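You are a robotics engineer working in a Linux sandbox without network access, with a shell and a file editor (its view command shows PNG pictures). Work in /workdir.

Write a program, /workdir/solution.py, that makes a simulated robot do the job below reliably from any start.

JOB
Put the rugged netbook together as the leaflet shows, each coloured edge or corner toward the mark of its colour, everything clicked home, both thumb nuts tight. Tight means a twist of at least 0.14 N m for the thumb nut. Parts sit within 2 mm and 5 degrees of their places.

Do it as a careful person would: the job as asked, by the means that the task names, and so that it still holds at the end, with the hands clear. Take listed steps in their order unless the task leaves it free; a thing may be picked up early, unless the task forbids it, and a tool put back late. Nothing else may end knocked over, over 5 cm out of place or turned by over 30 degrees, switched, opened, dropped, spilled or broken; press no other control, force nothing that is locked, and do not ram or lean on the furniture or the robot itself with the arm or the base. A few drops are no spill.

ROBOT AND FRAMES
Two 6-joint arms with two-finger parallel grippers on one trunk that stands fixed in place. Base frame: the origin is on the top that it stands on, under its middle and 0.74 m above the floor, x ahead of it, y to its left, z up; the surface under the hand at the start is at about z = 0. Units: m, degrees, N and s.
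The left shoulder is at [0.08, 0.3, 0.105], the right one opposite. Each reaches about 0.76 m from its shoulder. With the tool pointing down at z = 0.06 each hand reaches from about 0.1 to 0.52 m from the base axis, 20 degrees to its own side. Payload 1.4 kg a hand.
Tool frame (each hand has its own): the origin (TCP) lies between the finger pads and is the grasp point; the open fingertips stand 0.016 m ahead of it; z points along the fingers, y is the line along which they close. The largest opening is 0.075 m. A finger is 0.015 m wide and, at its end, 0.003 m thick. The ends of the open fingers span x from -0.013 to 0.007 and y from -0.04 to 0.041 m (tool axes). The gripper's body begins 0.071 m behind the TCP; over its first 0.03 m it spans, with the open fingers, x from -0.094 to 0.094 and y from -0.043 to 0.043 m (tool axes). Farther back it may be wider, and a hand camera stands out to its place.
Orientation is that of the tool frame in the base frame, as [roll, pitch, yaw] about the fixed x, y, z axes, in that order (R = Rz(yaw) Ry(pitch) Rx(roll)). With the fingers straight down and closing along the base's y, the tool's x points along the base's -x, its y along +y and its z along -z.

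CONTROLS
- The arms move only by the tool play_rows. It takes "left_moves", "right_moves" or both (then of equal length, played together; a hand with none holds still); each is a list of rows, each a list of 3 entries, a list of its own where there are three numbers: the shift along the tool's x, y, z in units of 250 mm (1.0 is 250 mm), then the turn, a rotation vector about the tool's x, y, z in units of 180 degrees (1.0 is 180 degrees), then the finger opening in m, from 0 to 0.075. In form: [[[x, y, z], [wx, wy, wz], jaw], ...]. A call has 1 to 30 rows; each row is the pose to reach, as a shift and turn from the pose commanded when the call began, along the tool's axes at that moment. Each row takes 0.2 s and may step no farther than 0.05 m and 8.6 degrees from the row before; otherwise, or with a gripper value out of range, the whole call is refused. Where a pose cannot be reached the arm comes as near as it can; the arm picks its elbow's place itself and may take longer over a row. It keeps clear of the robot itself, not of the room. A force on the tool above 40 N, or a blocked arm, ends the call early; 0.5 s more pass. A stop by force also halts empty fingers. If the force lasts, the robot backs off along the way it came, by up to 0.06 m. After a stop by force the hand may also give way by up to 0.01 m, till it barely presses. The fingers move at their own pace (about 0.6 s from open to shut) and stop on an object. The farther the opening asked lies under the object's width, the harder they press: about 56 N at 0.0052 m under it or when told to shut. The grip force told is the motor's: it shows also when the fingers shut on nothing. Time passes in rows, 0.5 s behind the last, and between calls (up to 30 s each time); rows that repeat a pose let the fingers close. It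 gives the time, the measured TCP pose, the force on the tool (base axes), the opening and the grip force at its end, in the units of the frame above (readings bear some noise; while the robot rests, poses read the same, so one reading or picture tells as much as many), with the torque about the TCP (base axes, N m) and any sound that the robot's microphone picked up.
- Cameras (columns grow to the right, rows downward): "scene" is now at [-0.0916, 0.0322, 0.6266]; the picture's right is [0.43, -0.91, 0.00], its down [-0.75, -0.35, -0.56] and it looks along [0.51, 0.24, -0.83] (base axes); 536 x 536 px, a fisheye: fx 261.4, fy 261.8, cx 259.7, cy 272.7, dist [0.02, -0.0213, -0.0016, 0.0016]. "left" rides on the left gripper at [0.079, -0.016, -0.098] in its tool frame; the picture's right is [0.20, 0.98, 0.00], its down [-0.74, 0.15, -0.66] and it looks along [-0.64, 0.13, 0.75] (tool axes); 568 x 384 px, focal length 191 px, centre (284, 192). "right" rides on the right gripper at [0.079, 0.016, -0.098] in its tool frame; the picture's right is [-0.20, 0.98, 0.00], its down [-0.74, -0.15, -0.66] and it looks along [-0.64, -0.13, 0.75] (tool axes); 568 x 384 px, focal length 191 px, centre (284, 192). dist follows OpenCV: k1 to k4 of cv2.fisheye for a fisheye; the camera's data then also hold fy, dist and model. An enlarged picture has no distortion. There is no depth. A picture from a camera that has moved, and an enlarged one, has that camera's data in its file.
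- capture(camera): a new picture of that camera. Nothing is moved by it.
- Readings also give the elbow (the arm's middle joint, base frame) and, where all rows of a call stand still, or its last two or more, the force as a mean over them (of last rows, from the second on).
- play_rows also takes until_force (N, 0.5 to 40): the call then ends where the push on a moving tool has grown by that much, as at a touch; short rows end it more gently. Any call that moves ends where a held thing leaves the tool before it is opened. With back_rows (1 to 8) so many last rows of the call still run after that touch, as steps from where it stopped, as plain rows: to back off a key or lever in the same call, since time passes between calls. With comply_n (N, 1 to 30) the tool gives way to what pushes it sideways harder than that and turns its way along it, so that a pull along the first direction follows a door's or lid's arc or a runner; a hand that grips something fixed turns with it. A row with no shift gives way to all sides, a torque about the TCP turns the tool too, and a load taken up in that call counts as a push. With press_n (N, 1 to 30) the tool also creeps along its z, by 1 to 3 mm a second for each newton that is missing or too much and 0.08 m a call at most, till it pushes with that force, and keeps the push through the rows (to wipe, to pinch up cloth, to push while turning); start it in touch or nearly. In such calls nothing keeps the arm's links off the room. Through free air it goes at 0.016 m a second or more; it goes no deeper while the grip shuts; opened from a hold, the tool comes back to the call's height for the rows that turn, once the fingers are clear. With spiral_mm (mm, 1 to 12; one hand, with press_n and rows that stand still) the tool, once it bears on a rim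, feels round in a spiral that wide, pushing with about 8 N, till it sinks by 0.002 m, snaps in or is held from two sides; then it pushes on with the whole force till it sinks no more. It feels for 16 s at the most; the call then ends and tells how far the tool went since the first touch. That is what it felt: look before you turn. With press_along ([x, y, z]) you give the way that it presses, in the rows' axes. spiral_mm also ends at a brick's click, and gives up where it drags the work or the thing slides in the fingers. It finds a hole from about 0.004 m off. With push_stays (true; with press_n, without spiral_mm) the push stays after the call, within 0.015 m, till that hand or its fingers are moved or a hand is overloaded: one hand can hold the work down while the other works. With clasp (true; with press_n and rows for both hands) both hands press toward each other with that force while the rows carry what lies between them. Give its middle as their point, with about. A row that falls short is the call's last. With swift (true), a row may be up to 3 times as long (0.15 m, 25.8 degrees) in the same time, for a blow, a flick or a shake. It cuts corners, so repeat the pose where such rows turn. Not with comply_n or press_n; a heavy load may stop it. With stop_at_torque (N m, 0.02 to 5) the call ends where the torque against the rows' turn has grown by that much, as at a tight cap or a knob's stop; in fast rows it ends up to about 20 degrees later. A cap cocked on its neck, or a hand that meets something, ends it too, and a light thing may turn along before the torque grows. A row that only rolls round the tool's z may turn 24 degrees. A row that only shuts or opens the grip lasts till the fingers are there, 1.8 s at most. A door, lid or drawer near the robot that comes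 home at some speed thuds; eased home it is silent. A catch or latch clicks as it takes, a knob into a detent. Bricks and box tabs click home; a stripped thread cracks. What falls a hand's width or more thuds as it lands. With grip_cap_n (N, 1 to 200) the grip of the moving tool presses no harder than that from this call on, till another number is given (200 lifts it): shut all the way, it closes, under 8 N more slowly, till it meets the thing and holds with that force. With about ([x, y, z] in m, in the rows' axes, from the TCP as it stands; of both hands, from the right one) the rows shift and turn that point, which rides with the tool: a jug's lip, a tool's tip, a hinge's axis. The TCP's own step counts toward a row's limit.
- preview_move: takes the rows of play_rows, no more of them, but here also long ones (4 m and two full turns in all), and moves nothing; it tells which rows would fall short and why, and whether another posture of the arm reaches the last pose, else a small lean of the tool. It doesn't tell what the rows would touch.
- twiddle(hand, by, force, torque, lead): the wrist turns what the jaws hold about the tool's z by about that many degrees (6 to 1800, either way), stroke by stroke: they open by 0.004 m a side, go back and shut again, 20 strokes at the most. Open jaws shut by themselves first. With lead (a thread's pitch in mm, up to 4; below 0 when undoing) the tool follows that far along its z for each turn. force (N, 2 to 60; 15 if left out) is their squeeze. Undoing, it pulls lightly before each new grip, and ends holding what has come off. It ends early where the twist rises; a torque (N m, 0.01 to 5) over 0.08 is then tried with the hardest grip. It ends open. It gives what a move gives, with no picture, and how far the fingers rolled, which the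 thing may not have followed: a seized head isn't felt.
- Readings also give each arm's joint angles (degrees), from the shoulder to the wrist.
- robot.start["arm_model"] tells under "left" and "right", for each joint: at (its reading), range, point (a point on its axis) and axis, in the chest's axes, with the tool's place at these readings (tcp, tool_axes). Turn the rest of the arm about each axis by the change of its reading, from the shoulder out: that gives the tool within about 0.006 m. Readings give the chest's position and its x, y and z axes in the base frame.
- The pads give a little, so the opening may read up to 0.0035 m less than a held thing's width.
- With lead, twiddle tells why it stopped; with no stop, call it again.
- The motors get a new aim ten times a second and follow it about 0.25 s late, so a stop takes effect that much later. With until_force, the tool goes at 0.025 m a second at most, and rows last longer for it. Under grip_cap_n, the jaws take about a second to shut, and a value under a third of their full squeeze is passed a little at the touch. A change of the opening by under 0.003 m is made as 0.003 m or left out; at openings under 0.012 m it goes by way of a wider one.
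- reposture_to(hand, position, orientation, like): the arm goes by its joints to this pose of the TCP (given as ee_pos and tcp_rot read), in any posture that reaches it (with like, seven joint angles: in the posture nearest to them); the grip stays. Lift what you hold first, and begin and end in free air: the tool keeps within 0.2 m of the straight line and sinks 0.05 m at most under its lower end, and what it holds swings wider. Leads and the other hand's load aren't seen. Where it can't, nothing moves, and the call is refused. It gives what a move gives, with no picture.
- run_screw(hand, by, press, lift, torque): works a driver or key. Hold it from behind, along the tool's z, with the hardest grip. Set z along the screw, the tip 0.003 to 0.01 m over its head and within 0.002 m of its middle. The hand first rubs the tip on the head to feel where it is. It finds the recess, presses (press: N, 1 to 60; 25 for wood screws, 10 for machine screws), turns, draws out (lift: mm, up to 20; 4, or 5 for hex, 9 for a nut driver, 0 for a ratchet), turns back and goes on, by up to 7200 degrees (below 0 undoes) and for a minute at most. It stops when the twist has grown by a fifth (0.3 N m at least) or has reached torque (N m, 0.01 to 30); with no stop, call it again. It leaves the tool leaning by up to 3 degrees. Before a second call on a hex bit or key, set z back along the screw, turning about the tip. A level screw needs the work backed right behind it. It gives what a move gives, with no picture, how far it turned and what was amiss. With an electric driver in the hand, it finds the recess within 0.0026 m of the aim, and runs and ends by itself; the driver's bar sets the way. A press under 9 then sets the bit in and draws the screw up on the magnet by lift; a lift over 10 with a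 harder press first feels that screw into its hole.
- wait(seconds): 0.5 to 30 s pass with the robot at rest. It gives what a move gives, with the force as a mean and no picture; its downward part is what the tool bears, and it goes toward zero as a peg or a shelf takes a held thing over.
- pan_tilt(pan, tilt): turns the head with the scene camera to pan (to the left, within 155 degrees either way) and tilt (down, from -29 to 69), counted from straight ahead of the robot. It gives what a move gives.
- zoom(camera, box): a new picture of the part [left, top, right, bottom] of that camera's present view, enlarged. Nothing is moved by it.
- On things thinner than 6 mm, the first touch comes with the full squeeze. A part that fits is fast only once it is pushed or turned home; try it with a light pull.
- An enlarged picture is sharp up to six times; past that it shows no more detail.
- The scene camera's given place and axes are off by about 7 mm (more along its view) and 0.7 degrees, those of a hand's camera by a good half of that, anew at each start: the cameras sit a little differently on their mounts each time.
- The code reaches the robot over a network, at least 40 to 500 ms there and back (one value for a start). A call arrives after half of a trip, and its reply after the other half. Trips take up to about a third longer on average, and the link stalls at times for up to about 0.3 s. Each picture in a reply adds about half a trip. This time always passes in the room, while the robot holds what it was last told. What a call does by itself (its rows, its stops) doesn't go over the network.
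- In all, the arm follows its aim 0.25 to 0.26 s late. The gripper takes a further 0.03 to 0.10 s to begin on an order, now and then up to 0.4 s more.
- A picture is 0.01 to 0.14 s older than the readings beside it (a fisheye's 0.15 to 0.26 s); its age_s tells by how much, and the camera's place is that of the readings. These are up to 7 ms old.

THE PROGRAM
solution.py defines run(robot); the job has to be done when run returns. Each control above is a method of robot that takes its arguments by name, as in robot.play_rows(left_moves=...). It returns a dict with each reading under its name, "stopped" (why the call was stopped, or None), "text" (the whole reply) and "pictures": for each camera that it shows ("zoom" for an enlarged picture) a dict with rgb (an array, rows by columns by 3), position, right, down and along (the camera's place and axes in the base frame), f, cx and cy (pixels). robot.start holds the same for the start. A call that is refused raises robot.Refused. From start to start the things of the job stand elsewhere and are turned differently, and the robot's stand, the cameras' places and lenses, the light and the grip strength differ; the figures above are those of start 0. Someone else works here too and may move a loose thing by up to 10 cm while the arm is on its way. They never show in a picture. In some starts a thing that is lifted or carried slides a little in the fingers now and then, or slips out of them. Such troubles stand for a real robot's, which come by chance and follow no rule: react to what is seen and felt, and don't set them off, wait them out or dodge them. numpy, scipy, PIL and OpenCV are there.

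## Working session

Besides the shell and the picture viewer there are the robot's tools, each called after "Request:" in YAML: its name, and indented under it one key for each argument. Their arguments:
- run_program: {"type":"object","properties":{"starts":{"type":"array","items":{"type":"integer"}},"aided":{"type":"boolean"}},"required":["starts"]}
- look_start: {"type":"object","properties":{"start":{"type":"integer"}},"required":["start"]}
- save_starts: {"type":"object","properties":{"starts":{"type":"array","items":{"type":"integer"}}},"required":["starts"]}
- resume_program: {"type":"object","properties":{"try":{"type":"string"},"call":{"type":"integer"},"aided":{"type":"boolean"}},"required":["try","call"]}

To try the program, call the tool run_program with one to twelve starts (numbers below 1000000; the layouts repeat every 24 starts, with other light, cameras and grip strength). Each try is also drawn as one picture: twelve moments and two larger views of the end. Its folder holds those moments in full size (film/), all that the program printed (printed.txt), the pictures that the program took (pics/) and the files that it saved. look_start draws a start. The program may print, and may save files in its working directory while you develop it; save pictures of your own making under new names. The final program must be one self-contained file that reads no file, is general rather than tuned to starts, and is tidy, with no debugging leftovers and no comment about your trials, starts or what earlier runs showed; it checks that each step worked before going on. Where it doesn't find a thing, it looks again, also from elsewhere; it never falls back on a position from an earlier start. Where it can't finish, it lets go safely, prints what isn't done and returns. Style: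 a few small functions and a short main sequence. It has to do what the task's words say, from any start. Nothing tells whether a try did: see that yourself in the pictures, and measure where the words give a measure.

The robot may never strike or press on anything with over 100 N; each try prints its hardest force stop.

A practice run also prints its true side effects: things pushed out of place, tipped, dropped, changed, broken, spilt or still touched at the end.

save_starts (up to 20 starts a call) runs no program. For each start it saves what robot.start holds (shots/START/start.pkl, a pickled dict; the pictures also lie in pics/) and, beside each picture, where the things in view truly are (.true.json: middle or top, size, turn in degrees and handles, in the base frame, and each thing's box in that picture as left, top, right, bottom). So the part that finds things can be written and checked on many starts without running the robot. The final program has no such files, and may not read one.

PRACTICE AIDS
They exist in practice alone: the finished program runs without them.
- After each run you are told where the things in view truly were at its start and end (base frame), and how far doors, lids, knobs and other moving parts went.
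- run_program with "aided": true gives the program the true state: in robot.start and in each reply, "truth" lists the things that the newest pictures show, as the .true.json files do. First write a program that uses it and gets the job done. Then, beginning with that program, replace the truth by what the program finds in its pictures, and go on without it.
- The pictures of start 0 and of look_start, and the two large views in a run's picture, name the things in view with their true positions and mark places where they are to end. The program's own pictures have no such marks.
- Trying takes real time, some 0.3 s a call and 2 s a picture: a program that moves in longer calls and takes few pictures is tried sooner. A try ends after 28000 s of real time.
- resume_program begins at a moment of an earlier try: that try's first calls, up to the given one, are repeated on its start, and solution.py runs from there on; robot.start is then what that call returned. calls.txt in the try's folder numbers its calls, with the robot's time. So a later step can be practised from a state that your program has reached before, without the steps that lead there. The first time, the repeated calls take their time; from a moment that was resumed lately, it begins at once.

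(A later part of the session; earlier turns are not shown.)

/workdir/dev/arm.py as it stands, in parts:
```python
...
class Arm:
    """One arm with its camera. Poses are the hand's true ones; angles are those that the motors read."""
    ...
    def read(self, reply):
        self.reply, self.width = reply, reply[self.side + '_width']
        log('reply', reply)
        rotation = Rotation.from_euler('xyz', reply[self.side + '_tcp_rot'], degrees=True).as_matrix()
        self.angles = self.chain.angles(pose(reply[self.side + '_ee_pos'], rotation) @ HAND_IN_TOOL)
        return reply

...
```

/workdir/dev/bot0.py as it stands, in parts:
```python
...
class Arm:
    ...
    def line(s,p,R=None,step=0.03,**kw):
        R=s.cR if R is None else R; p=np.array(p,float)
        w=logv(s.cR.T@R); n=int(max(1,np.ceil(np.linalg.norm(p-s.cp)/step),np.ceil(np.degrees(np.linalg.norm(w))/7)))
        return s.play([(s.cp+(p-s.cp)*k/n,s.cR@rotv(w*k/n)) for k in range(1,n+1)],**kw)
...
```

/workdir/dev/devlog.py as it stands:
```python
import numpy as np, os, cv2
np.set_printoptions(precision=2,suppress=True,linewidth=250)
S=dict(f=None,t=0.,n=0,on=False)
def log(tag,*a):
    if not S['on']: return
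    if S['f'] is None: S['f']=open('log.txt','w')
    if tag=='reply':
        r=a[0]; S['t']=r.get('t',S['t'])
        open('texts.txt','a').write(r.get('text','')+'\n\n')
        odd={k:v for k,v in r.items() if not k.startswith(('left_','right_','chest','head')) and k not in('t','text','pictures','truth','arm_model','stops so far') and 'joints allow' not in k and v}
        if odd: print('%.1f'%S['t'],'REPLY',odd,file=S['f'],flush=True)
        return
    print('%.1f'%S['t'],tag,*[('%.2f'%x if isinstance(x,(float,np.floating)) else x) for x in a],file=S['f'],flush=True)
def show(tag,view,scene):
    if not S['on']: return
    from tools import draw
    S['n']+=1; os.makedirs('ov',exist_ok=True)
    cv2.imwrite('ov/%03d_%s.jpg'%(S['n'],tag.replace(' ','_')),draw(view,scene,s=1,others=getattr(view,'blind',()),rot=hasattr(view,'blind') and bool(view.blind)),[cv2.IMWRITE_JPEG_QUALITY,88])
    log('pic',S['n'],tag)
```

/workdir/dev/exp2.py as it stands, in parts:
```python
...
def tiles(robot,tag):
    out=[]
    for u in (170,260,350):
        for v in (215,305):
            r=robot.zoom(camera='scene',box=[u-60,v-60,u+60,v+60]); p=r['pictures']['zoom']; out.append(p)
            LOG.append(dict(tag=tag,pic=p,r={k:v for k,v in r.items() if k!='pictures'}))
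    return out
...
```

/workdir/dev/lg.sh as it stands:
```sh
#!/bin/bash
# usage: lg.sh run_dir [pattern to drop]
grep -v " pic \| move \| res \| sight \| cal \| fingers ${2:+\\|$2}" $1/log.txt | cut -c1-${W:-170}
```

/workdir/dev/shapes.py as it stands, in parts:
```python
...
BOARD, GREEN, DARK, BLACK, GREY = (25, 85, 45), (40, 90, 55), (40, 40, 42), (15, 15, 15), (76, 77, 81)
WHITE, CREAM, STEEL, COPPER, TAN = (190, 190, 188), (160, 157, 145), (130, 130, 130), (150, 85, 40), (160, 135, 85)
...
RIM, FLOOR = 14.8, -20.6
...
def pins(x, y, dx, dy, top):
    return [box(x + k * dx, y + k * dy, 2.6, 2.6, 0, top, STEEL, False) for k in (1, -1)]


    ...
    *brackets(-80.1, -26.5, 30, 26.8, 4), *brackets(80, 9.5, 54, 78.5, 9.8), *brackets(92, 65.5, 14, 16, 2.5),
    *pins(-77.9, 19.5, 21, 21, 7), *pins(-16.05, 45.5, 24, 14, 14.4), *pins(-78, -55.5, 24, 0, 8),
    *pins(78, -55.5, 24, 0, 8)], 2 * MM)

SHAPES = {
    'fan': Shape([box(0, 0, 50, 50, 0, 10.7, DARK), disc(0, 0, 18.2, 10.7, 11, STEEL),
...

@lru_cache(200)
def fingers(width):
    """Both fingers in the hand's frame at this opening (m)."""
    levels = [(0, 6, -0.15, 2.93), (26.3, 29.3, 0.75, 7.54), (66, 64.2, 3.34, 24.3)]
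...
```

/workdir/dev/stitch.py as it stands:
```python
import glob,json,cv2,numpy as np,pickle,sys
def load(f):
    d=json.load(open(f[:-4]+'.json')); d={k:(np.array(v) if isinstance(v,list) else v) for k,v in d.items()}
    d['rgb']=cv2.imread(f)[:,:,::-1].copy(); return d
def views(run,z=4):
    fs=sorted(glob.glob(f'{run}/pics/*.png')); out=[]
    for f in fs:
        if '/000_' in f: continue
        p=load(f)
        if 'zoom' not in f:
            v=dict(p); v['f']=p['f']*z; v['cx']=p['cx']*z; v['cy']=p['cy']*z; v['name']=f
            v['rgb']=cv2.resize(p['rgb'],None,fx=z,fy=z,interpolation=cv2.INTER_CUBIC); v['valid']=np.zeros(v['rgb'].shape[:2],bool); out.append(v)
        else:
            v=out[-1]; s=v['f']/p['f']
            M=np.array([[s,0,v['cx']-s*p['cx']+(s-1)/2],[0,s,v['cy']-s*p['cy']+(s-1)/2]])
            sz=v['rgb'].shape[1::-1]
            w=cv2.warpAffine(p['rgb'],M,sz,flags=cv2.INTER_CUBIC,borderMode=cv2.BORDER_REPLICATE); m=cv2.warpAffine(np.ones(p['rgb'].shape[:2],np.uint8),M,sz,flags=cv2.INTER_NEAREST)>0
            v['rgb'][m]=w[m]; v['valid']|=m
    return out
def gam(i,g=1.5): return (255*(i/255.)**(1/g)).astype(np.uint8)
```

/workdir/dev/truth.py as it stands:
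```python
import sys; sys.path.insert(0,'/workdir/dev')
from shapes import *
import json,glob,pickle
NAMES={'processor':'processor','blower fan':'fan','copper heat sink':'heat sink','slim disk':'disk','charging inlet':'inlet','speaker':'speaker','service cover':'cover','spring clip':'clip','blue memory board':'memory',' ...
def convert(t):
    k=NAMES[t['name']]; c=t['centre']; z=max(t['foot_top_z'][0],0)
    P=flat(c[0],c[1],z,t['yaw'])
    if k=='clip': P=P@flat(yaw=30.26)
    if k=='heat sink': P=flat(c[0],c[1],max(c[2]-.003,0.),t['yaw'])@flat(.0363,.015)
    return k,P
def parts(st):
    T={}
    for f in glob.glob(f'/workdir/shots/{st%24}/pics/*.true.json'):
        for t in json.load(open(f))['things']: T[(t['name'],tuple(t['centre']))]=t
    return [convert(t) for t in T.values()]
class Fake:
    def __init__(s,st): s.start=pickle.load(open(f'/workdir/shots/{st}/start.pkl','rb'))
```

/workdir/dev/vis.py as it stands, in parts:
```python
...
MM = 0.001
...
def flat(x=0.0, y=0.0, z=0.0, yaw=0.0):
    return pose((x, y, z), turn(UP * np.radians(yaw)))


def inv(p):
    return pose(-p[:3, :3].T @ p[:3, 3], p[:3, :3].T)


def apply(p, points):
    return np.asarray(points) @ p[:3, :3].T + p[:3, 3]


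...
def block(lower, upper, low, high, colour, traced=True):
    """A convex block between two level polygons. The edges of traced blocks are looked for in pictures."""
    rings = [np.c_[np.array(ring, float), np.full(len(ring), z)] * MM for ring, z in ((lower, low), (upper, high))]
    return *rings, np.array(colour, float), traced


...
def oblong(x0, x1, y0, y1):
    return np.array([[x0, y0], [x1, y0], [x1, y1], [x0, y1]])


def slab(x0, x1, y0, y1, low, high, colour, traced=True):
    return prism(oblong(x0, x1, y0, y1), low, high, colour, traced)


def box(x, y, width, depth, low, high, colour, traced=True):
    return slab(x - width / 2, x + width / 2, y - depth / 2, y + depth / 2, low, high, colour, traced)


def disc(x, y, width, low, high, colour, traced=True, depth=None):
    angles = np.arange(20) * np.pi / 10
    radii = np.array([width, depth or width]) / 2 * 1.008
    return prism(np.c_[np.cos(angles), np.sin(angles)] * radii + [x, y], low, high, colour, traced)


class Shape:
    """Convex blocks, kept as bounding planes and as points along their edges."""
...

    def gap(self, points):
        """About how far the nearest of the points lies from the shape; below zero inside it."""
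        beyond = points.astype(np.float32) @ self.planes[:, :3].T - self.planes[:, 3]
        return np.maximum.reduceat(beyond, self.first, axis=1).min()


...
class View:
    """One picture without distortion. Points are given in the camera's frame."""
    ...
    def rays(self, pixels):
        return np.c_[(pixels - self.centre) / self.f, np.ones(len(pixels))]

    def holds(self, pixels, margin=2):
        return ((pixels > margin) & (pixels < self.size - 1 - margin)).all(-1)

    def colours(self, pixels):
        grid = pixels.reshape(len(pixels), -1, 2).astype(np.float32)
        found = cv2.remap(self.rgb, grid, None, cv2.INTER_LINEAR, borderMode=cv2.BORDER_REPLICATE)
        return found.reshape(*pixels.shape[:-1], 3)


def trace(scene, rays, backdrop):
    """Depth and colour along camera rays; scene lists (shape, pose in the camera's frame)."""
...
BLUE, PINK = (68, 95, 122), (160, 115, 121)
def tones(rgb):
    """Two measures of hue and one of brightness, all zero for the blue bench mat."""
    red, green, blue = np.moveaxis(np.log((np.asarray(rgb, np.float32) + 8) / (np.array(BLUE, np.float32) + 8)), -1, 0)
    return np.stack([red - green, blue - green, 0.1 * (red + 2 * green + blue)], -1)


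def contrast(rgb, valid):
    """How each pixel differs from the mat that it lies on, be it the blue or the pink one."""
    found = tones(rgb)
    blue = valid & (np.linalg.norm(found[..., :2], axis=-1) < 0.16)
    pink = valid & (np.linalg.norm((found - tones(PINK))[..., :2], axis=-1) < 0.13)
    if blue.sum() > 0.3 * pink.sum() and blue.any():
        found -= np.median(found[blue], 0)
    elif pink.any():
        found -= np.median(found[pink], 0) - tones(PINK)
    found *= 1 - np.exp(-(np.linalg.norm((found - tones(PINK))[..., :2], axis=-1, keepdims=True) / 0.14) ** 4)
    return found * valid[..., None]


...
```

Request:
run_program:
  starts: [0,9,13,6]

```text
start 0: the program ran to its end; ended at 41 s after 131 calls; force stops 0; side effects: none; picture: runs/018_start0/film.png
truly, at the start (base frame, m): processor middle [0.176, -0.091, 0.014], turned 7.0 degrees; blower fan middle [0.487, 0.285, 0.006], turned 106.0 degrees; copper heat sink middle [0.374, -0.286, 0.009], turned 82.0 degrees; slim disk middle [0.499, 0.421, 0.005], turned 0.0 degrees; charging inlet middle [0.479, -0.025, 0.006], turned -136.0 degrees; speaker middle [0.139, 0.057, 0.006], turned -3.0 degrees; speaker middle [0.468, 0.171, 0.006], turned 124.0 degrees; service cover middle [0.15, 0.533, 0.006], turned -101.0 degrees; spring clip middle [0.215, -0.272, 0.014], turned -23.0 degrees; blue memory board middle [0.245, -0.102, 0.014], turned -83.0 degrees; blue memory board middle [0.258, -0.206, 0.014], turned -83.0 degrees; wireless card middle [0.185, -0.16, 0.014], turned -83.0 degrees; coin cell middle [0.193, -0.22, 0.014], turned -83.0 degrees; netbook battery middle [0.416, 0.479, 0.01], turned -90.0 degrees; rubber foot middle [0.32, 0.336, 0.007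], turned -8.0 degrees; rubber foot middle [0.66, 0.398, 0.007], turned -59.0 degrees
truly, at the end (base frame, m): processor middle [0.176, -0.091, 0.014], turned 7.0 degrees; blower fan middle [0.487, 0.285, 0.006], turned 106.0 degrees; copper heat sink middle [0.374, -0.286, 0.009], turned 82.0 degrees; slim disk middle [0.499, 0.421, 0.005], turned 0.0 degrees; charging inlet middle [0.479, -0.025, 0.006], turned -136.0 degrees; speaker middle [0.139, 0.057, 0.006], turned -3.0 degrees; speaker middle [0.468, 0.171, 0.006], turned 124.0 degrees; service cover middle [0.15, 0.533, 0.006], turned -101.0 degrees; spring clip middle [0.215, -0.272, 0.014], turned -23.0 degrees; blue memory board middle [0.245, -0.102, 0.014], turned -83.0 degrees; blue memory board middle [0.258, -0.206, 0.014], turned -83.0 degrees; wireless card middle [0.185, -0.16, 0.014], turned -83.0 degrees; coin cell middle [0.193, -0.22, 0.014], turned -83.0 degrees; thumb nut middle [0.527, -0.218, 0.005], turned -83.0 degrees; netbook battery middle [0.416, 0.479, 0.01], turned -90.0 degrees; rubber foot middle [0.32, 0.336, 0.007], turned -8.0 degrees

start 9: the program ran to its end; ended at 32 s after 22 calls; force stops 0; side effects: none; picture: runs/018_start9/film.png
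truly, at the start (base frame, m): processor middle [0.2, -0.032, 0.014], turned 1.0 degrees; blower fan middle [0.435, 0.027, 0.006], turned -176.0 degrees; copper heat sink middle [0.512, -0.215, 0.003], turned 65.0 degrees; slim disk middle [0.435, 0.23, 0.005], turned 172.0 degrees; charging inlet middle [0.118, 0.013, 0.006], turned 131.0 degrees; speaker middle [0.09, 0.183, 0.006], turned 10.0 degrees; speaker middle [0.452, -0.095, 0.006], turned -60.0 degrees; service cover middle [0.185, 0.518, 0.006], turned -82.0 degrees; spring clip middle [0.219, -0.216, 0.014], turned -29.0 degrees; blue memory board middle [0.268, -0.05, 0.014], turned -89.0 degrees; blue memory board middle [0.27, -0.155, 0.014], turned -89.0 degrees; wireless card middle [0.202, -0.102, 0.014], turned -89.0 degrees; coin cell middle [0.203, -0.162, 0.014], turned -89.0 degrees; thumb nut middle [0.089, 0.095, 0.005], turned -103.0 degrees; thumb nut middle [0.036, -0.148, 0.005], turned 48.0 degrees; netbook battery middle [0.381, 0.53, 0.01], turned -94.0 degrees
truly, at the end (base frame, m): processor middle [0.2, -0.032, 0.014], turned 1.0 degrees; blower fan middle [0.435, 0.027, 0.006], turned -176.0 degrees; copper heat sink middle [0.512, -0.215, 0.003], turned 65.0 degrees; slim disk middle [0.435, 0.23, 0.005], turned 172.0 degrees; charging inlet middle [0.118, 0.013, 0.006], turned 131.0 degrees; speaker middle [0.09, 0.183, 0.006], turned 10.0 degrees; speaker middle [0.452, -0.095, 0.006], turned -60.0 degrees; service cover middle [0.185, 0.518, 0.006], turned -82.0 degrees; spring clip middle [0.219, -0.216, 0.014], turned -29.0 degrees; blue memory board middle [0.268, -0.05, 0.014], turned -89.0 degrees; blue memory board middle [0.27, -0.155, 0.014], turned -89.0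 degrees; wireless card middle [0.202, -0.102, 0.014], turned -89.0 degrees; coin cell middle [0.203, -0.162, 0.014], turned -89.0 degrees; thumb nut middle [0.089, 0.095, 0.005], turned -103.0 degrees; thumb nut middle [0.036, -0.148, 0.005], turned 48.0 degrees; netbook battery middle [0.381, 0.53, 0.01], turned -94.0 degrees

start 13: the program ran to its end; ended at 37 s after 22 calls; force stops 0; side effects: none; picture: runs/018_start13/film.png
truly, at the start (base frame, m): processor middle [0.189, -0.015, 0.014], turned 0.0 degrees; blower fan middle [0.433, 0.288, 0.006], turned -148.0 degrees; copper heat sink middle [0.366, -0.168, 0.01], turned 67.0 degrees; slim disk middle [0.426, 0.157, 0.005], turned 5.0 degrees; charging inlet middle [0.444, -0.043, 0.006], turned -3.0 degrees; speaker middle [0.502, -0.193, 0.006], turned -88.0 degrees; speaker middle [0.418, 0.057, 0.006], turned 105.0 degrees; service cover middle [0.123, 0.533, 0.006], turned 71.0 degrees; spring clip middle [0.204, -0.2, 0.014], turned -30.0 degrees; blue memory board middle [0.256, -0.035, 0.014], turned -90.0 degrees; blue memory board middle [0.256, -0.14, 0.014], turned -90.0 degrees; wireless card middle [0.189, -0.085, 0.014], turned -90.0 degrees; coin cell middle [0.189, -0.145, 0.014], turned -90.0 degrees; thumb nut middle [0.271, -0.26, 0.005], turned 18.0 degrees; thumb nut middle [0.219, -0.281, 0.005], turned -53.0 degrees; netbook battery middle [0.391, 0.494, 0.01], turned -85.0 degrees
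truly, at the end (base frame, m): processor middle [0.189, -0.015, 0.014], turned 0.0 degrees; blower fan middle [0.433, 0.288, 0.006], turned -148.0 degrees; copper heat sink middle [0.366, -0.168, 0.01], turned 67.0 degrees; slim disk middle [0.426, 0.157, 0.005], turned 5.0 degrees; speaker middle [0.502, -0.193, 0.006], turned -88.0 degrees; speaker middle [0.418, 0.057, 0.006], turned 105.0 degrees; service cover middle [0.123, 0.533, 0.006], turned 71.0 degrees; spring clip middle [0.204, -0.2, 0.014], turned -30.0 degrees; blue memory board middle [0.256, -0.035, 0.014], turned -90.0 degrees; blue memory board middle [0.256, -0.14, 0.014], turned -90.0 degrees; wireless card middle [0.189, -0.085, 0.014], turned -90.0 degrees; coin cell middle [0.189, -0.145, 0.014], turned -90.0 degrees; thumb nut middle [0.271, -0.26, 0.005], turned 18.0 degrees; thumb nut middle [0.219, -0.281, 0.005], turned -53.0 degrees; netbook battery middle [0.391, 0.494, 0.01], turned -85.0 degrees; rubber foot middle [0.404, 0.355, 0.007], turned 52.0 degrees

start 6: the program ran to its end; ended at 32 s after 22 calls; force stops 0; side effects: none; picture: runs/018_start6/film.png
truly, at the start (base frame, m): processor middle [0.239, -0.215, 0.014], turned 0.0 degrees; blower fan middle [0.489, 0.157, 0.006], turned -81.0 degrees; copper heat sink middle [0.412, -0.337, 0.011], turned 102.0 degrees; slim disk middle [0.474, 0.012, 0.005], turned -168.0 degrees; charging inlet middle [0.475, -0.102, 0.006], turned 46.0 degrees; speaker middle [0.502, -0.292, 0.006], turned 42.0 degrees; speaker middle [0.289, -0.475, 0.006], turned 141.0 degrees; service cover middle [0.242, 0.397, 0.006], turned -91.0 degrees; spring clip middle [0.254, -0.4, 0.014], turned -30.0 degrees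; blue memory board middle [0.306, -0.235, 0.014], turned -90.0 degrees; blue memory board middle [0.306, -0.34, 0.014], turned -90.0 degrees; wireless card middle [0.239, -0.285, 0.014], turned -90.0 degrees; thumb nut middle [0.612, -0.34, 0.005], turned -28.0 degrees; thumb nut middle [0.493, -0.189, 0.005], turned -3.0 degrees; netbook battery middle [0.45, 0.308, 0.01], turned 89.0 degrees; rubber foot middle [0.534, 0.306, 0.007], turned -117.0 degrees
truly, at the end (base frame, m): processor middle [0.239, -0.215, 0.014], turned 0.0 degrees; blower fan middle [0.489, 0.157, 0.006], turned -81.0 degrees; copper heat sink middle [0.412, -0.337, 0.011], turned 102.0 degrees; slim disk middle [0.474, 0.012, 0.005], turned -168.0 degrees; speaker middle [0.502, -0.292, 0.006], turned 42.0 degrees; speaker middle [0.289, -0.475, 0.006], turned 141.0 degrees; service cover middle [0.242, 0.397, 0.006], turned -91.0 degrees; spring clip middle [0.254, -0.4, 0.014], turned -30.0 degrees; blue memory board middle [0.306, -0.235, 0.014], turned -90.0 degrees; blue memory board middle [0.306, -0.34, 0.014], turned -90.0 degrees; wireless card middle [0.239, -0.285, 0.014], turned -90.0 degrees; coin cell middle [0.239, -0.345, 0.014], turned -90.0 degrees; thumb nut middle [0.612, -0.34, 0.005], turned -28.0 degrees; thumb nut middle [0.493, -0.189, 0.005], turned -3.0 degrees; netbook battery middle [0.45, 0.308, 0.01], turned 89.0 degrees; rubber foot middle [0.534, 0.306, 0.007], turned -117.0 degrees
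```

```bash
cd /workdir/dev; python - <<'E'
import pickle,re,numpy as np
from truth import *
from stitch import gam
out=pickle.load(open('../runs/018_start0/probe.pkl','rb'))
print([o[4][:400] for o in out if o[4]!='limit'][:1]); print([o[4][:300] for o in out if o[4]!='limit'][-1:])
for r in (.11,.14,.17,.2):
  for lean in (0,-15,-30):
    row=[]
    for o in out:
        if o[0]==r and o[2]==lean:
            m=re.findall(r'row 5[^;]*; short by ([\d.]+) m',o[4]); row.append('  L' if o[4]=='limit' else '%3d'%(float(m[0])*1e3) if m else '  .' if 'short by' not in o[4] else '  ?')
    print(r,'%3d'%lean,*row)
ims=[]
for st in (0,9):
    T=pickle.load(open(f'../runs/018_start{st}/tiles.pkl','rb')); print({k:(v if k!='rgb' else v.shape) for k,v in T[0].items()})
    ims+=[gam(t['rgb'],1.3)[:,:,::-1] for t in T]
cv2.imwrite('../tmp/m0.png',np.vstack([np.hstack([ims[i] for i in r]) for r in ((3,2,1),(5,4,0))]))
E
```

```text
["left hand would fall short: row 5 (row 5: the arm would meet the robot's body; short by 0.022 m and 22.0 degrees; no clear posture reaches the last pose from here; it does with the tool turned by [19.0, 23.0, 0.0] degrees about the base axes)"]
['every row is in reach']
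0.11   0  22  15   .   ?   ?   .   .  14  23
0.11 -15   .   .   .   .   6   .   .   .   .
0.11 -30   .   .   .   .   .   .   .   .   .
0.14   0   .   .   .  12  12   .   .   .   .
0.14 -15   .   .   .   .   .   .   .   .   .
0.14 -30   .   .   .   .   .   .   .   .   .
0.17   0   .   .   .   .   .   .   .   .   .
0.17 -15   .   .   .   .   .   .   .   .   .
0.17 -30   .   .   .   .   .   .   .   .   .
0.2   0   .   .   .   .   .   .   .   .   .
0.2 -15   .   .   .   .   .   .   .   .   .
0.2 -30   .   .   .   .   .   .   .   .   .
{'position': array([-0.1091, -0.0672,  0.6379]), 'right': array([-0.7978, -0.6029,  0.    ]), 'down': array([-0.4475,  0.5922, -0.6701]), 'along': array([ 0.404 , -0.5346, -0.7423]), 'f': 718.9, 'cx': 267.8, 'cy': 267.8, 'age_s': 0.208, 'rgb': (536, 536, 3)}
{'position': array([-0.1092, -0.0673,  0.6379]), 'right': array([-0.7983, -0.6022,  0.    ]), 'down': array([-0.4471,  0.5926, -0.67  ]), 'along': array([ 0.4035, -0.5349, -0.7424]), 'f': 718.9, 'cx': 267.8, 'cy': 267.8, 'age_s': 0.232, 'rgb': (536, 536, 3)}
```

View /workdir/tmp/m0.png

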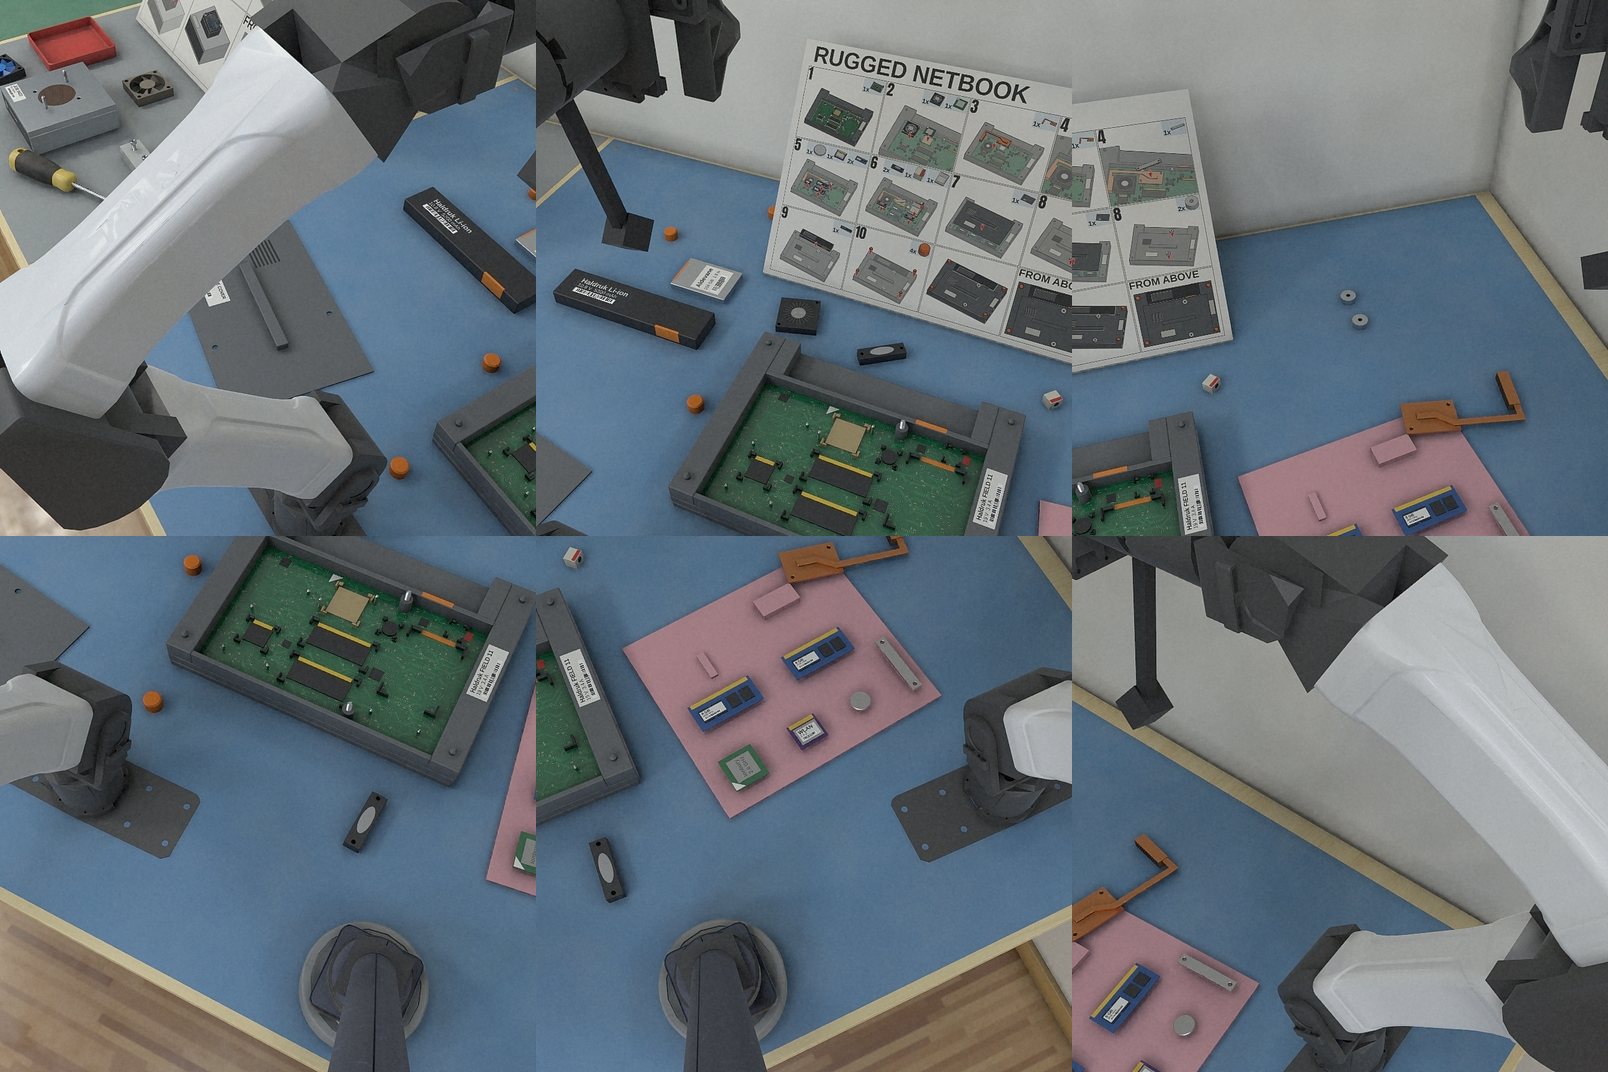

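```bash
cd /workdir/dev; python - <<'E'
import pickle,re,numpy as np
from truth import *
from arm import *
np.set_printoptions(precision=3,suppress=True,linewidth=200)
out=pickle.load(open('../runs/018_start0/probe.pkl','rb'))
A=Arm(Fake(0),'left'); print(np.degrees(A.chain.limits)); print(A.chain.links)
for o in out:
    if o[0]<=.14 and o[2]>=-15 and o[1]>=0 and o[4]!='limit': print(o[:3],np.degrees(o[3]).round(),'BAD' if 'short by' in o[4] else '')
T=pickle.load(open('../runs/018_start0/tiles.pkl','rb')); V=[View(t) for t in T]
def hit(v,px,axis,val):
    d=v.told[:3,:3]@v.rays(np.array([px],float))[0]; o=v.told[:3,3]; return o+d*(val-o[axis])/d[axis]
bl=hit(V[2],(765-536,271),2,0.003); br=hit(V[1],(1232-1072,338),2,.003); print(bl,br)
print(hit(V[2],(808-536,39),1,bl[1]),hit(V[1],(1188-1072,90),1,br[1]))
c=[hit(V[4],(x-536,y-536),2,.002) for x,y in ((624,650),(731,816),(941,694))]+[hit(V[1],(1462-1072,430),2,.002)]; print(np.array(c))
print([hit(V[4],(x-536,y-536),2,.012) for x,y in ((753,600),(789,582),(799,596),(764,615),(697,655),(705,651),(719,675),(711,679),(744,768))])
print([hit(V[5],(x,y-536),2,.0) for x,y in ((166,858),(200,797),(364,985),(300,985))])
E
```

```text
[[-172.987  -87.998  -11.769 -254.234  -88.001 -118.006]
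 [ 148.013  118.002  161.231  -78.234   87.999  117.994]]
[[ 0.06   0.3    0.105]
 [ 0.02   0.     0.   ]
 [ 0.     0.     0.264]
 [ 0.     0.     0.252]
 [-0.    -0.    -0.074]
 [ 0.     0.     0.   ]
 [-0.045 -0.    -0.182]]
(0.11, 0, 0) [ -30.  -25.  127. -102.    0.   -0.] BAD
(0.11, 0, -15) [-30.  -7. 120. -97.   0.  -0.] BAD
(0.11, 25, 0) [ -23.  -26.  128. -102.    0.   18.] 
(0.11, 25, -15) [-24.  -8. 120. -97.   1.  20.] 
(0.11, 50, 0) [ -16.  -28.  129. -101.    0.   36.] 
(0.11, 50, -15) [-19. -11. 121. -96.   3.  40.] 
(0.11, 75, 0) [-10. -32. 131. -98.   0.  55.] BAD
(0.11, 75, -15) [-16. -15. 123. -94.   4.  61.] 
(0.11, 100, 0) [ -7. -37. 133. -95.   0.  77.] BAD
(0.11, 100, -15) [-14. -20. 125. -91.   4.  84.] 
(0.14, 0, 0) [ -30.  -17.  122. -105.    0.   -0.] BAD
(0.14, 0, -15) [-30.  -1. 113. -98.   0.  -0.] 
(0.14, 25, 0) [ -24.  -18.  123. -105.    0.   19.] 
(0.14, 25, -15) [-25.  -1. 114. -98.   1.  20.] 
(0.14, 50, 0) [ -18.  -21.  124. -104.    0.   38.] 
(0.14, 50, -15) [-21.  -4. 116. -97.   2.  41.] 
(0.14, 75, 0) [ -14.  -24.  127. -102.    0.   59.] 
(0.14, 75, -15) [-18.  -8. 118. -95.   3.  63.] 
(0.14, 100, 0) [ -11.  -29.  129. -100.    0.   81.] 
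(0.14, 100, -15) [-16. -12. 120. -93.   4.  87.] 
[0.528 0.346 0.003] [ 0.525 -0.061  0.003]
[0.671 0.346 0.259] [ 0.653 -0.061  0.266]
[[ 0.332 -0.033  0.002]
 [ 0.125 -0.061  0.002]
 [ 0.155 -0.294  0.002]
 [ 0.327 -0.275  0.002]]
[array([ 0.326, -0.171,  0.012]), array([ 0.33 , -0.213,  0.012]), array([ 0.31 , -0.215,  0.012]), array([ 0.304, -0.173,  0.012]), array([ 0.289, -0.095,  0.012]), array([ 0.29 , -0.104,  0.012]), array([ 0.26 , -0.106,  0.012]), array([ 0.259, -0.098,  0.012]), array([ 0.159, -0.089,  0.012])]
[array([0.018, 0.191, 0.   ]), array([0.083, 0.193, 0.   ]), array([-0.003, -0.01 ,  0.   ]), array([-0.027,  0.037,  0.   ])]
```

```bash
cd /workdir; grep -h " locate \| gripped " runs/017_start*/log.txt | grep -v " pic " | cut -c1-120 | awk '{printf "%s | ", $0; if ($2=="gripped") print ""}' | sed 's/\[[ 0-9.-]*\] |/|/g; s/  */ /g' | cut -c1-260 | tail -14; grep -h heard runs/017_start*/log.txt | cut -c1-150; W=150 dev/lg.sh runs/017_start1 " register \| locate \| align \| search " | sed -n 1,14p; ls runs/017_start1/ov | head -12 | tr '\n' ' '
```

```text
142.6 locate speaker 0.93 [ 0. 0.64 -0.77 0.84 0.03 -0.4 ] | 154.1 locate speaker 0.93 [ 0.05 0.62 -0.62 0.95 0.03 -0.37] | 179.3 locate inlet 0.93 [ 2.77 4.15 -2.49 0.34 -0.08 0.32] | 181.0 locate inlet 0.76 [ 0.8 0.37 -0.48 0.03 -0.15 -0.27] | 187.9 gripped 
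295.7 locate disk 0.97 [ 3.65 -16.77 -1.43 0.08 0.31 -1.8 ] | 298.8 locate disk 0.61 [-0.83 -0.01 0.28 0.16 0. 0.28] | 308.3 gripped [-1.1 0.31 0.16 0.61 -0.6 -0.08] 53.00 54.00 55.60 | 
334.8 locate disk 0.98 [-0.2 -0.07 -0.16 0.28 -0.25 -0.14] | 346.4 locate disk 0.98 [-0.03 -0.18 -0.09 0.22 -0.27 -0.15] | 379.9 locate foot 0.97 [ 5.36 5.29 -0.11 0.1 -0.08 -0. ] | 381.5 locate foot 0.96 [ 0.62 -0.67 0.42 0.22 -0.04 -0. ] | 388.8 gripped [-6.
411.1 locate foot 0.97 [-0.14 -0.1 1.84 -0.02 -0.05 -0. ] | 422.7 locate foot 0.97 [ 0.04 -0.2 0.61 -0.06 0.01 -0. ] | 427.8 locate foot 0.97 [-0.47 0.01 0. 0.02 0.02 0. ] | 119.5 locate coin cell 0.95 [-3.01 1.77 1.33 0.03 -0.09 0. ] | 121.5 locate coin cell 
256.1 locate wireless card 0.88 [ 1.16 -2.83 0.3 -0.13 -0.17 1.48] | 259.7 locate wireless card 0.87 [-0.47 -0.2 -0.12 0.13 -0.26 -0.15] | 267.3 gripped [ 0.69 -0.66 0.83 -0.15 0.24 0.23] 28.60 30.00 51.70 | 
295.2 locate wireless card 0.92 [ 0.16 -0.4 1.74 -0.14 -0.04 -0.57] | 307.2 locate wireless card 0.91 [ 0.3 -0.3 0.61 -0.27 -0.14 -0.53] | 342.8 locate memory 0.92 [-1.97 -1.24 1.06 0.4 -0.31 1.93] | 352.9 locate memory 0.79 [-0.3 -0.71 -0.36 0.42 -0.23 -0.39]
502.9 locate memory 1.00 [-0.73 0.61 1.39 0.62 -0.53 1.56] | 506.7 locate memory 0.88 [ 0.39 -0.76 -0.55 0.62 -0.39 -0.28] | 518.2 gripped [ 3.01 -0.91 4.62 -0.37 -0.14 0.15] 28.60 29.90 52.00 | 
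112.8 locate cover 0.89 [ 1.13 9.21 1.04 0.39 -0.5 -0.16] | 115.2 locate cover 0.90 [-0.06 0.98 0.01 0.2 -0.04 0.09] | 119.8 gripped [-1.14 0.4 -0.35 -0.11 -0.1 0.04] 13.30 13.00 50.10 | 
176.5 locate nut 1.00 [-8.29 -2.58 -1.32 0.01 0.02 0. ] | 179.1 locate nut 0.91 [-0.04 0.06 -0.31 -0.01 -0.01 -0. ] | 188.6 gripped [-1.01 1.68 0.76 0.69 0.15 0.11] 18.90 19.60 49.10 | 
105.8 locate fan 1.00 [ 0.07 -4.23 -1.46 -0.08 0.47 0.37] | 107.5 locate fan 0.97 [ 0.01 0.69 -0.12 -0.15 0.08 -0.01] | 114.2 gripped [-0.45 0.98 -1.16 0.82 0.19 0.03] 49.00 50.00 54.50 | 
143.5 locate fan 0.34 [ 1.34 1.17 0.72 -0.18 0.12 1.2 ] | 156.6 locate fan 0.18 [ 0.28 0.11 -0.21 0.17 0.04 0.87] | 184.3 locate processor 0.94 [ 3.66 -5.38 2.37 -0.26 -0.11 0.24] | 185.9 locate processor 0.91 [-0.34 1.12 -0.03 -0.3 0.15 -0.14] | 194.0 gripped
289.0 locate heat sink 0.71 [-9.15 -2.88 1.71 3.3 0.22 0.19] | 290.7 locate heat sink 0.61 [ 2.35 1.05 -0.72 0.86 0.26 -0.47] | 299.3 gripped [ 0.67 -0.48 2.74 0.94 0.36 -0.13] 38.80 40.20 55.00 | 
339.5 locate heat sink 0.61 [-1. -0.05 -0.71 0.21 0.89 -0.34] | 351.7 locate heat sink 0.59 [-0.55 -0.12 -0.71 -0.28 -0.07 0.21] | 392.6 locate clip 0.95 [ 0.01 -0.37 -2.92 0.01 0.11 -1.19] | 395.9 locate clip 0.82 [-0.89 0.38 0.65 -0. -0.19 0.4 ] | 399.2 grip
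548.2 locate battery 0.94 [-0.45 2.65 -1.94 0.11 -0.03 -0.51] | 551.1 locate battery 0.95 [-0.77 -0.57 -0.52 0.17 -0.02 0.07] | 558.0 gripped [-0.58 0.24 -2.22 0.6 0.38 0.02] 47.60 47.40 55.00 | 
418.2 REPLY {'heard': 'snap'}
299.3 REPLY {'heard': 'snap'}
325.3 REPLY {'heard': 'pop'}
327.9 REPLY {'heard': 'snap'}
89.4 N [230.92 203.81  23.5 ] -88.97
106.3 ===== coin cell left 20.00 lean 0.00
129.2 gripped [ 2.06 -0.11 -0.15 -0.36  0.1  -0.16] 18.50 20.00 51.90
139.0 regauge 0.72 [ 2.05 -0.11  0.11  0.03 -2.14  0.  ]
143.3 regauge 0.88 [-0.08 -0.04 -0.07  0.02 -0.19  0.  ]
147.7 touch 3.13 depth 2.25
151.4 wiggled 3.25
151.4 regauge 0.93 [-0.03  0.01  0.03  0.02 -0.11 -0.  ]
151.4 SEATED 0 [-0.68  1.69  4.22 -0.22 -0.17  0.03]
154.2 regauge 0.67 [ 0.07 -0.05 -0.02  0.03  0.43 -0.  ]
158.4 regauge 0.81 [-0.07 -0.03 -0.04  0.02 -0.14  0.  ]
161.4 touch 3.36 depth 2.25
165.1 wiggled 3.35
165.1 regauge 0.88 [-0.03  0.03  0.06  0.02 -0.09 -0.  ]
001_locate.jpg 002_locate.jpg 003_held.jpg 004_held.jpg 005_held.jpg 006_held.jpg 007_held.jpg 008_held.jpg 009_held.jpg 010_held.jpg 011_held.jpg 012_held.jpg 
```

```bash
cd /workdir; python - <<'E'
from PIL import Image
import glob
fs=sorted(glob.glob('runs/017_start1/pics/*zoom.png')); 
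ims=[Image.open(fs[i]).rotate(180) for i in (4,5,6)]+[Image.open(f'runs/017_start1/ov/{n}.jpg') for n in ('005_held',)]
a=ims[0]; print(a.size,[fs[i] for i in (4,5,6)])
M=Image.new('RGB',(1704,768))
for k,i in enumerate(ims[:3]): M.paste(i.crop((170,100,454,292)).resize((568,384),Image.LANCZOS) if k else i,(568*k,0))
M.paste(ims[3],(0,384))
f=sorted(glob.glob('runs/017_start1/ov/*_locate.jpg'))
M.paste(Image.open('runs/017_start1/ov/002_locate.jpg'),(568,384)); M.paste(Image.open('runs/017_start8/ov/034_locate.jpg').crop((130,250,330,384)).resize((568,384),Image.LANCZOS),(1136,384))
M.save('tmp/m0.png')
E
```

```text
(568, 384) ['runs/017_start1/pics/061_zoom.png', 'runs/017_start1/pics/064_zoom.png', 'runs/017_start1/pics/069_zoom.png']
```

View /workdir/tmp/m0.png

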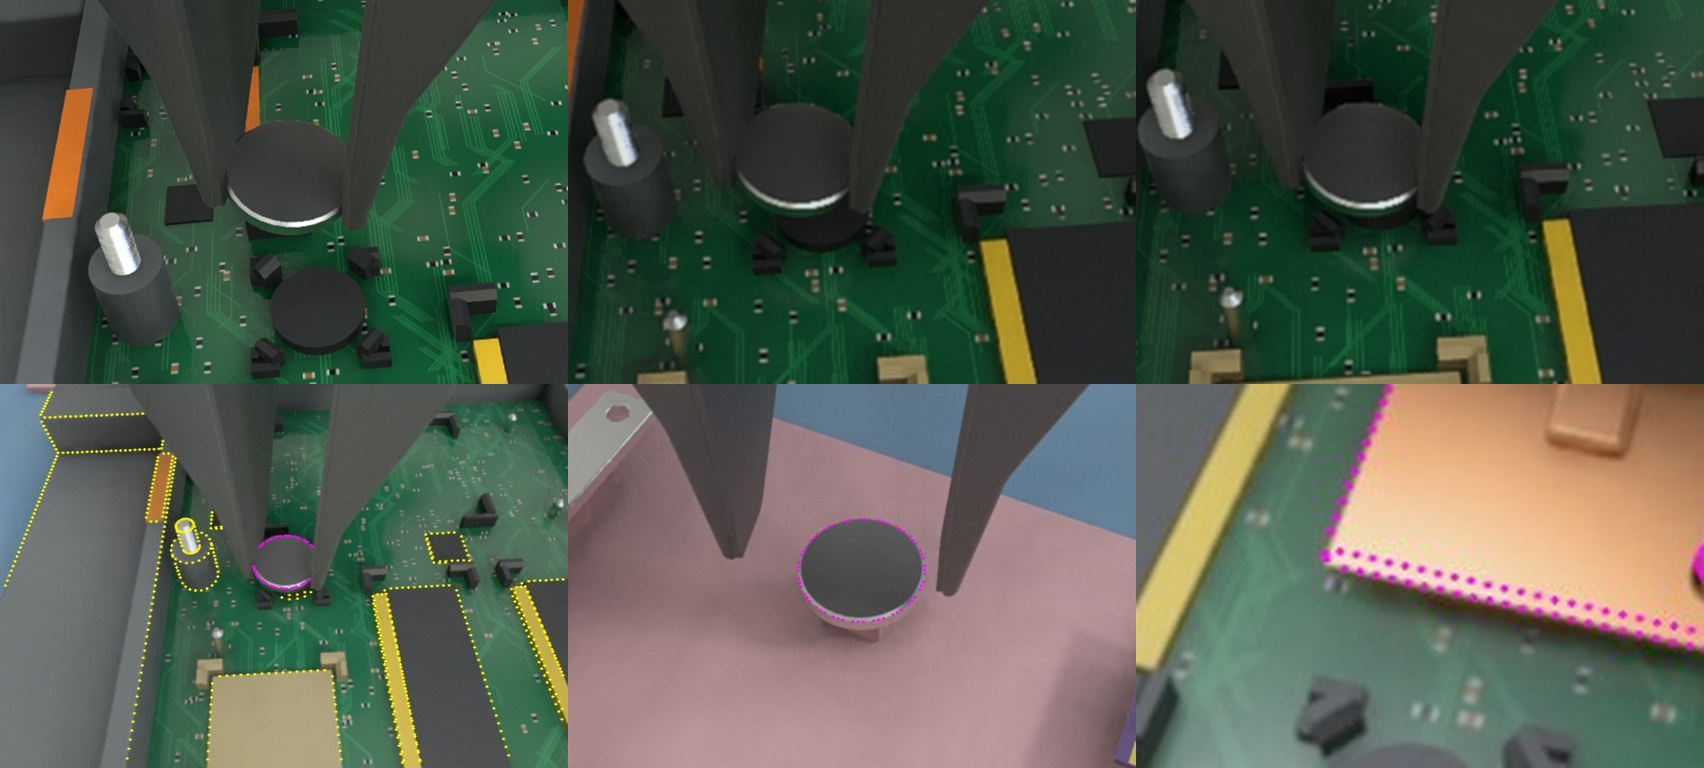

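```bash
cd /workdir
cp -r dev dev_c4; cd dev; python - <<'E'
import re
s=open('vis.py').read()
s=s.replace('''    def gap(self, points):
        """About how far the nearest of the points lies from the shape; below zero inside it."""
        beyond = points.astype(np.float32) @ self.planes[:, :3].T - self.planes[:, 3]
        return np.maximum.reduceat(beyond, self.first, axis=1).min()
''','''    def gaps(self, points):
        """About how far each point lies from the shape; below zero inside it."""
        beyond = points.astype(np.float32) @ self.planes[:, :3].T - self.planes[:, 3]
        return np.maximum.reduceat(beyond, self.first, axis=1).min(1)
''')
i=s.index('def contrast(rgb, valid):')
s=s[:i]+'''def near_hue(found, colour, width):
    return np.linalg.norm((found - tones(colour))[..., :2], axis=-1) < width


def balanced(rgb, valid):
    """The tones without the camera's colour cast, going by the blue mat or else by the pink one."""
    found = tones(rgb)
    blue, pink = valid & near_hue(found, BLUE, 0.16), valid & near_hue(found, PINK, 0.13)
    if blue.sum() > 0.3 * pink.sum():
        return found - np.median(found[blue], 0)
    return found - np.median(found[pink], 0) + tones(PINK) if pink.any() else found


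def plane_grid(place, half, step, height):
    """A grid of points at the given height over a pose; rows run along its y, columns along its x."""
    count = np.ceil(np.broadcast_to(half, 2) / step).astype(int)
    x, y = np.meshgrid(np.arange(-count[0], count[0] + 1) * step, np.arange(-count[1], count[1] + 1) * step)
    return apply(place, np.stack([x, y, np.full(x.shape, height)], -1))


def rectify(view, grid, others):
    """How the view differs at the grid's points from the mat there, and which of the points it shows."""
    pixels, sparse = view.pixels(grid), grid[::3, ::3]
    clear = (trace(others, sparse.reshape(-1, 3), BLUE)[0] > 1).reshape(sparse.shape[:2]).astype(np.uint8)
    valid = view.holds(pixels) & (grid[..., 2] > 0.01) & (cv2.resize(clear, grid.shape[1::-1]) > 0)
    found = balanced(view.colours(pixels), valid)
    found *= 1 - np.exp(-(np.linalg.norm((found - tones(PINK))[..., :2], axis=-1, keepdims=True) / 0.14) ** 4)
    return found * valid[..., None], valid


def likeness(found, valid, shape, place, grid, margin):
    """For each shift over the rectified picture: how much it looks like the shape does from the camera."""
    depth, colour = trace([(shape, place)], grid.reshape(-1, 3), BLUE)
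    body = np.isfinite(depth).reshape(grid.shape[:2]).astype(np.uint8)
    mask = cv2.dilate(body, cv2.getStructuringElement(cv2.MORPH_ELLIPSE, (2 * margin + 1,) * 2)).astype(np.float32)
    wanted = cv2.GaussianBlur(tones(colour).reshape(grid.shape), (0, 0), 0.7) * mask[..., None]
    power = (wanted ** 2).sum(2)
    seen = cv2.matchTemplate(valid.astype(np.float32), power, cv2.TM_CCORR)
    energy = cv2.matchTemplate((found ** 2).sum(2), mask, cv2.TM_CCORR)
    agreement = cv2.matchTemplate(found, wanted, cv2.TM_CCORR)
    return 2 * agreement / (energy + seen + 0.25 * (power.sum() - seen) + 1e-6)


def search(view, shape, guess, radius, yaws, others=(), count=1):
    """The likeliest poses of the shape that lie level with the guess and within radius of it: (likeness, pose)."""
    extent = np.linalg.norm(shape.corners[:, :2], axis=1).max()
    step, top = max(extent / 40, 0.5 * MM, radius / 130), shape.corners[:, 2].max()
    margin, shifts = int(round(3 * MM / step)) + 1, int(radius / step)
    grid = plane_grid(guess, extent + top + margin * step, step, top)
    found, valid = rectify(view, plane_grid(guess, (len(grid) // 2 + shifts - 0.1) * step, step, top), others)
    scores = np.array([likeness(found, valid, shape, guess @ flat(yaw=yaw), grid, margin) for yaw in yaws])
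    best, results = scores.max(0), []
    for _ in range(count):
        row, column = np.unravel_index(best.argmax(), best.shape)
        shift = flat((column - shifts) * step, (row - shifts) * step, 0, yaws[scores[:, row, column].argmax()])
        results.append((best[row, column], guess @ shift))
        cv2.circle(best, (int(column), int(row)), int(extent / step) + 2, -1.0, -1)
    return results
'''
open('vis.py','w').write(s)
s=open('shapes.py').read()
s=s.replace("""    *pins(-77.9, 19.5,""","""    *[box(33 + i * 8.7, 38.5 + j * 8.7, 5, 5, 0, 6.2, DARK, False) for i, j in product((1, -1), repeat=2)],
    *pins(-77.9, 19.5,""")
s=s.replace("""SHAPES = {""","""HULL = Shape([slab(-151, 151, -84, 134, FLOOR, RIM + 1, GREY, False)])

SHAPES = {""")
s=s.replace("""

@lru_cache(200)""","""
# What else stands about: the leaflet from the middle of its lower edge, the pink mat from its middle with its two
# spare foam blocks, and the robot's own mast and arm bases.
LEAFLET = Shape([block(oblong(-5, 200, -213, 213), oblong(128, 150, -213, 213), 0, 270, WHITE, False)])
PINK_MAT = Shape([box(0, 0, 212, 238, 0, 2, PINK, False)])
FOAM = Shape([box(80, -20, 24, 44, 0, 12, PINK, False), box(42, 62, 32, 10, 0, 12, PINK, False)])
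STANDS = Shape([box(-5, 0, 76, 76, 0, 700, DARK, False), *[disc(60, y, 100, 0, 170, DARK, False) for y in (300, -300)],
                *[box(60, y, 76, 205, 0, 2, DARK, False) for y in (300, -300)]])


@lru_cache(200)""")
open('shapes.py','w').write(s)
E
cat > t_mat.py <<'E'
from truth import *
from stitch import gam
np.set_printoptions(precision=3,suppress=True,linewidth=200)
from scipy.optimize import least_squares
st=0
T=pickle.load(open(f'../runs/018_start{st}/tiles.pkl','rb')); V=[View(t) for t in T]
v=V[4]; P=dict(parts(st))['processor']
_,g=search(v,SHAPES['processor'],inv(v.told)@P,.03,range(-9,10,3))[0]; cpu=v.told@g
grid=plane_grid(cpu@flat(.07,-.08,-.012),.15,.0004,.012); im=gam(v.colours(v.pixels(apply(inv(v.told),grid))).astype(np.uint8),1.3)[:,:,::-1]
grid=plane_grid(cpu@flat(.07,-.08,-.012),.15,.0004,.002); im2=gam(v.colours(v.pixels(apply(inv(v.told),grid))).astype(np.uint8),1.3)[:,:,::-1]
im=np.hstack([im[::-1],im2[::-1]]).copy()
for k in range(0,1502,125): cv2.line(im,(k+(k>750),0),(k+(k>750),751),(0,255,255),1); cv2.line(im,(0,k),(1502,k),(0,255,255),1)
cv2.imwrite('../tmp/m0.png',im)
E
python t_mat.py && echo ok
```

```text
ok
```

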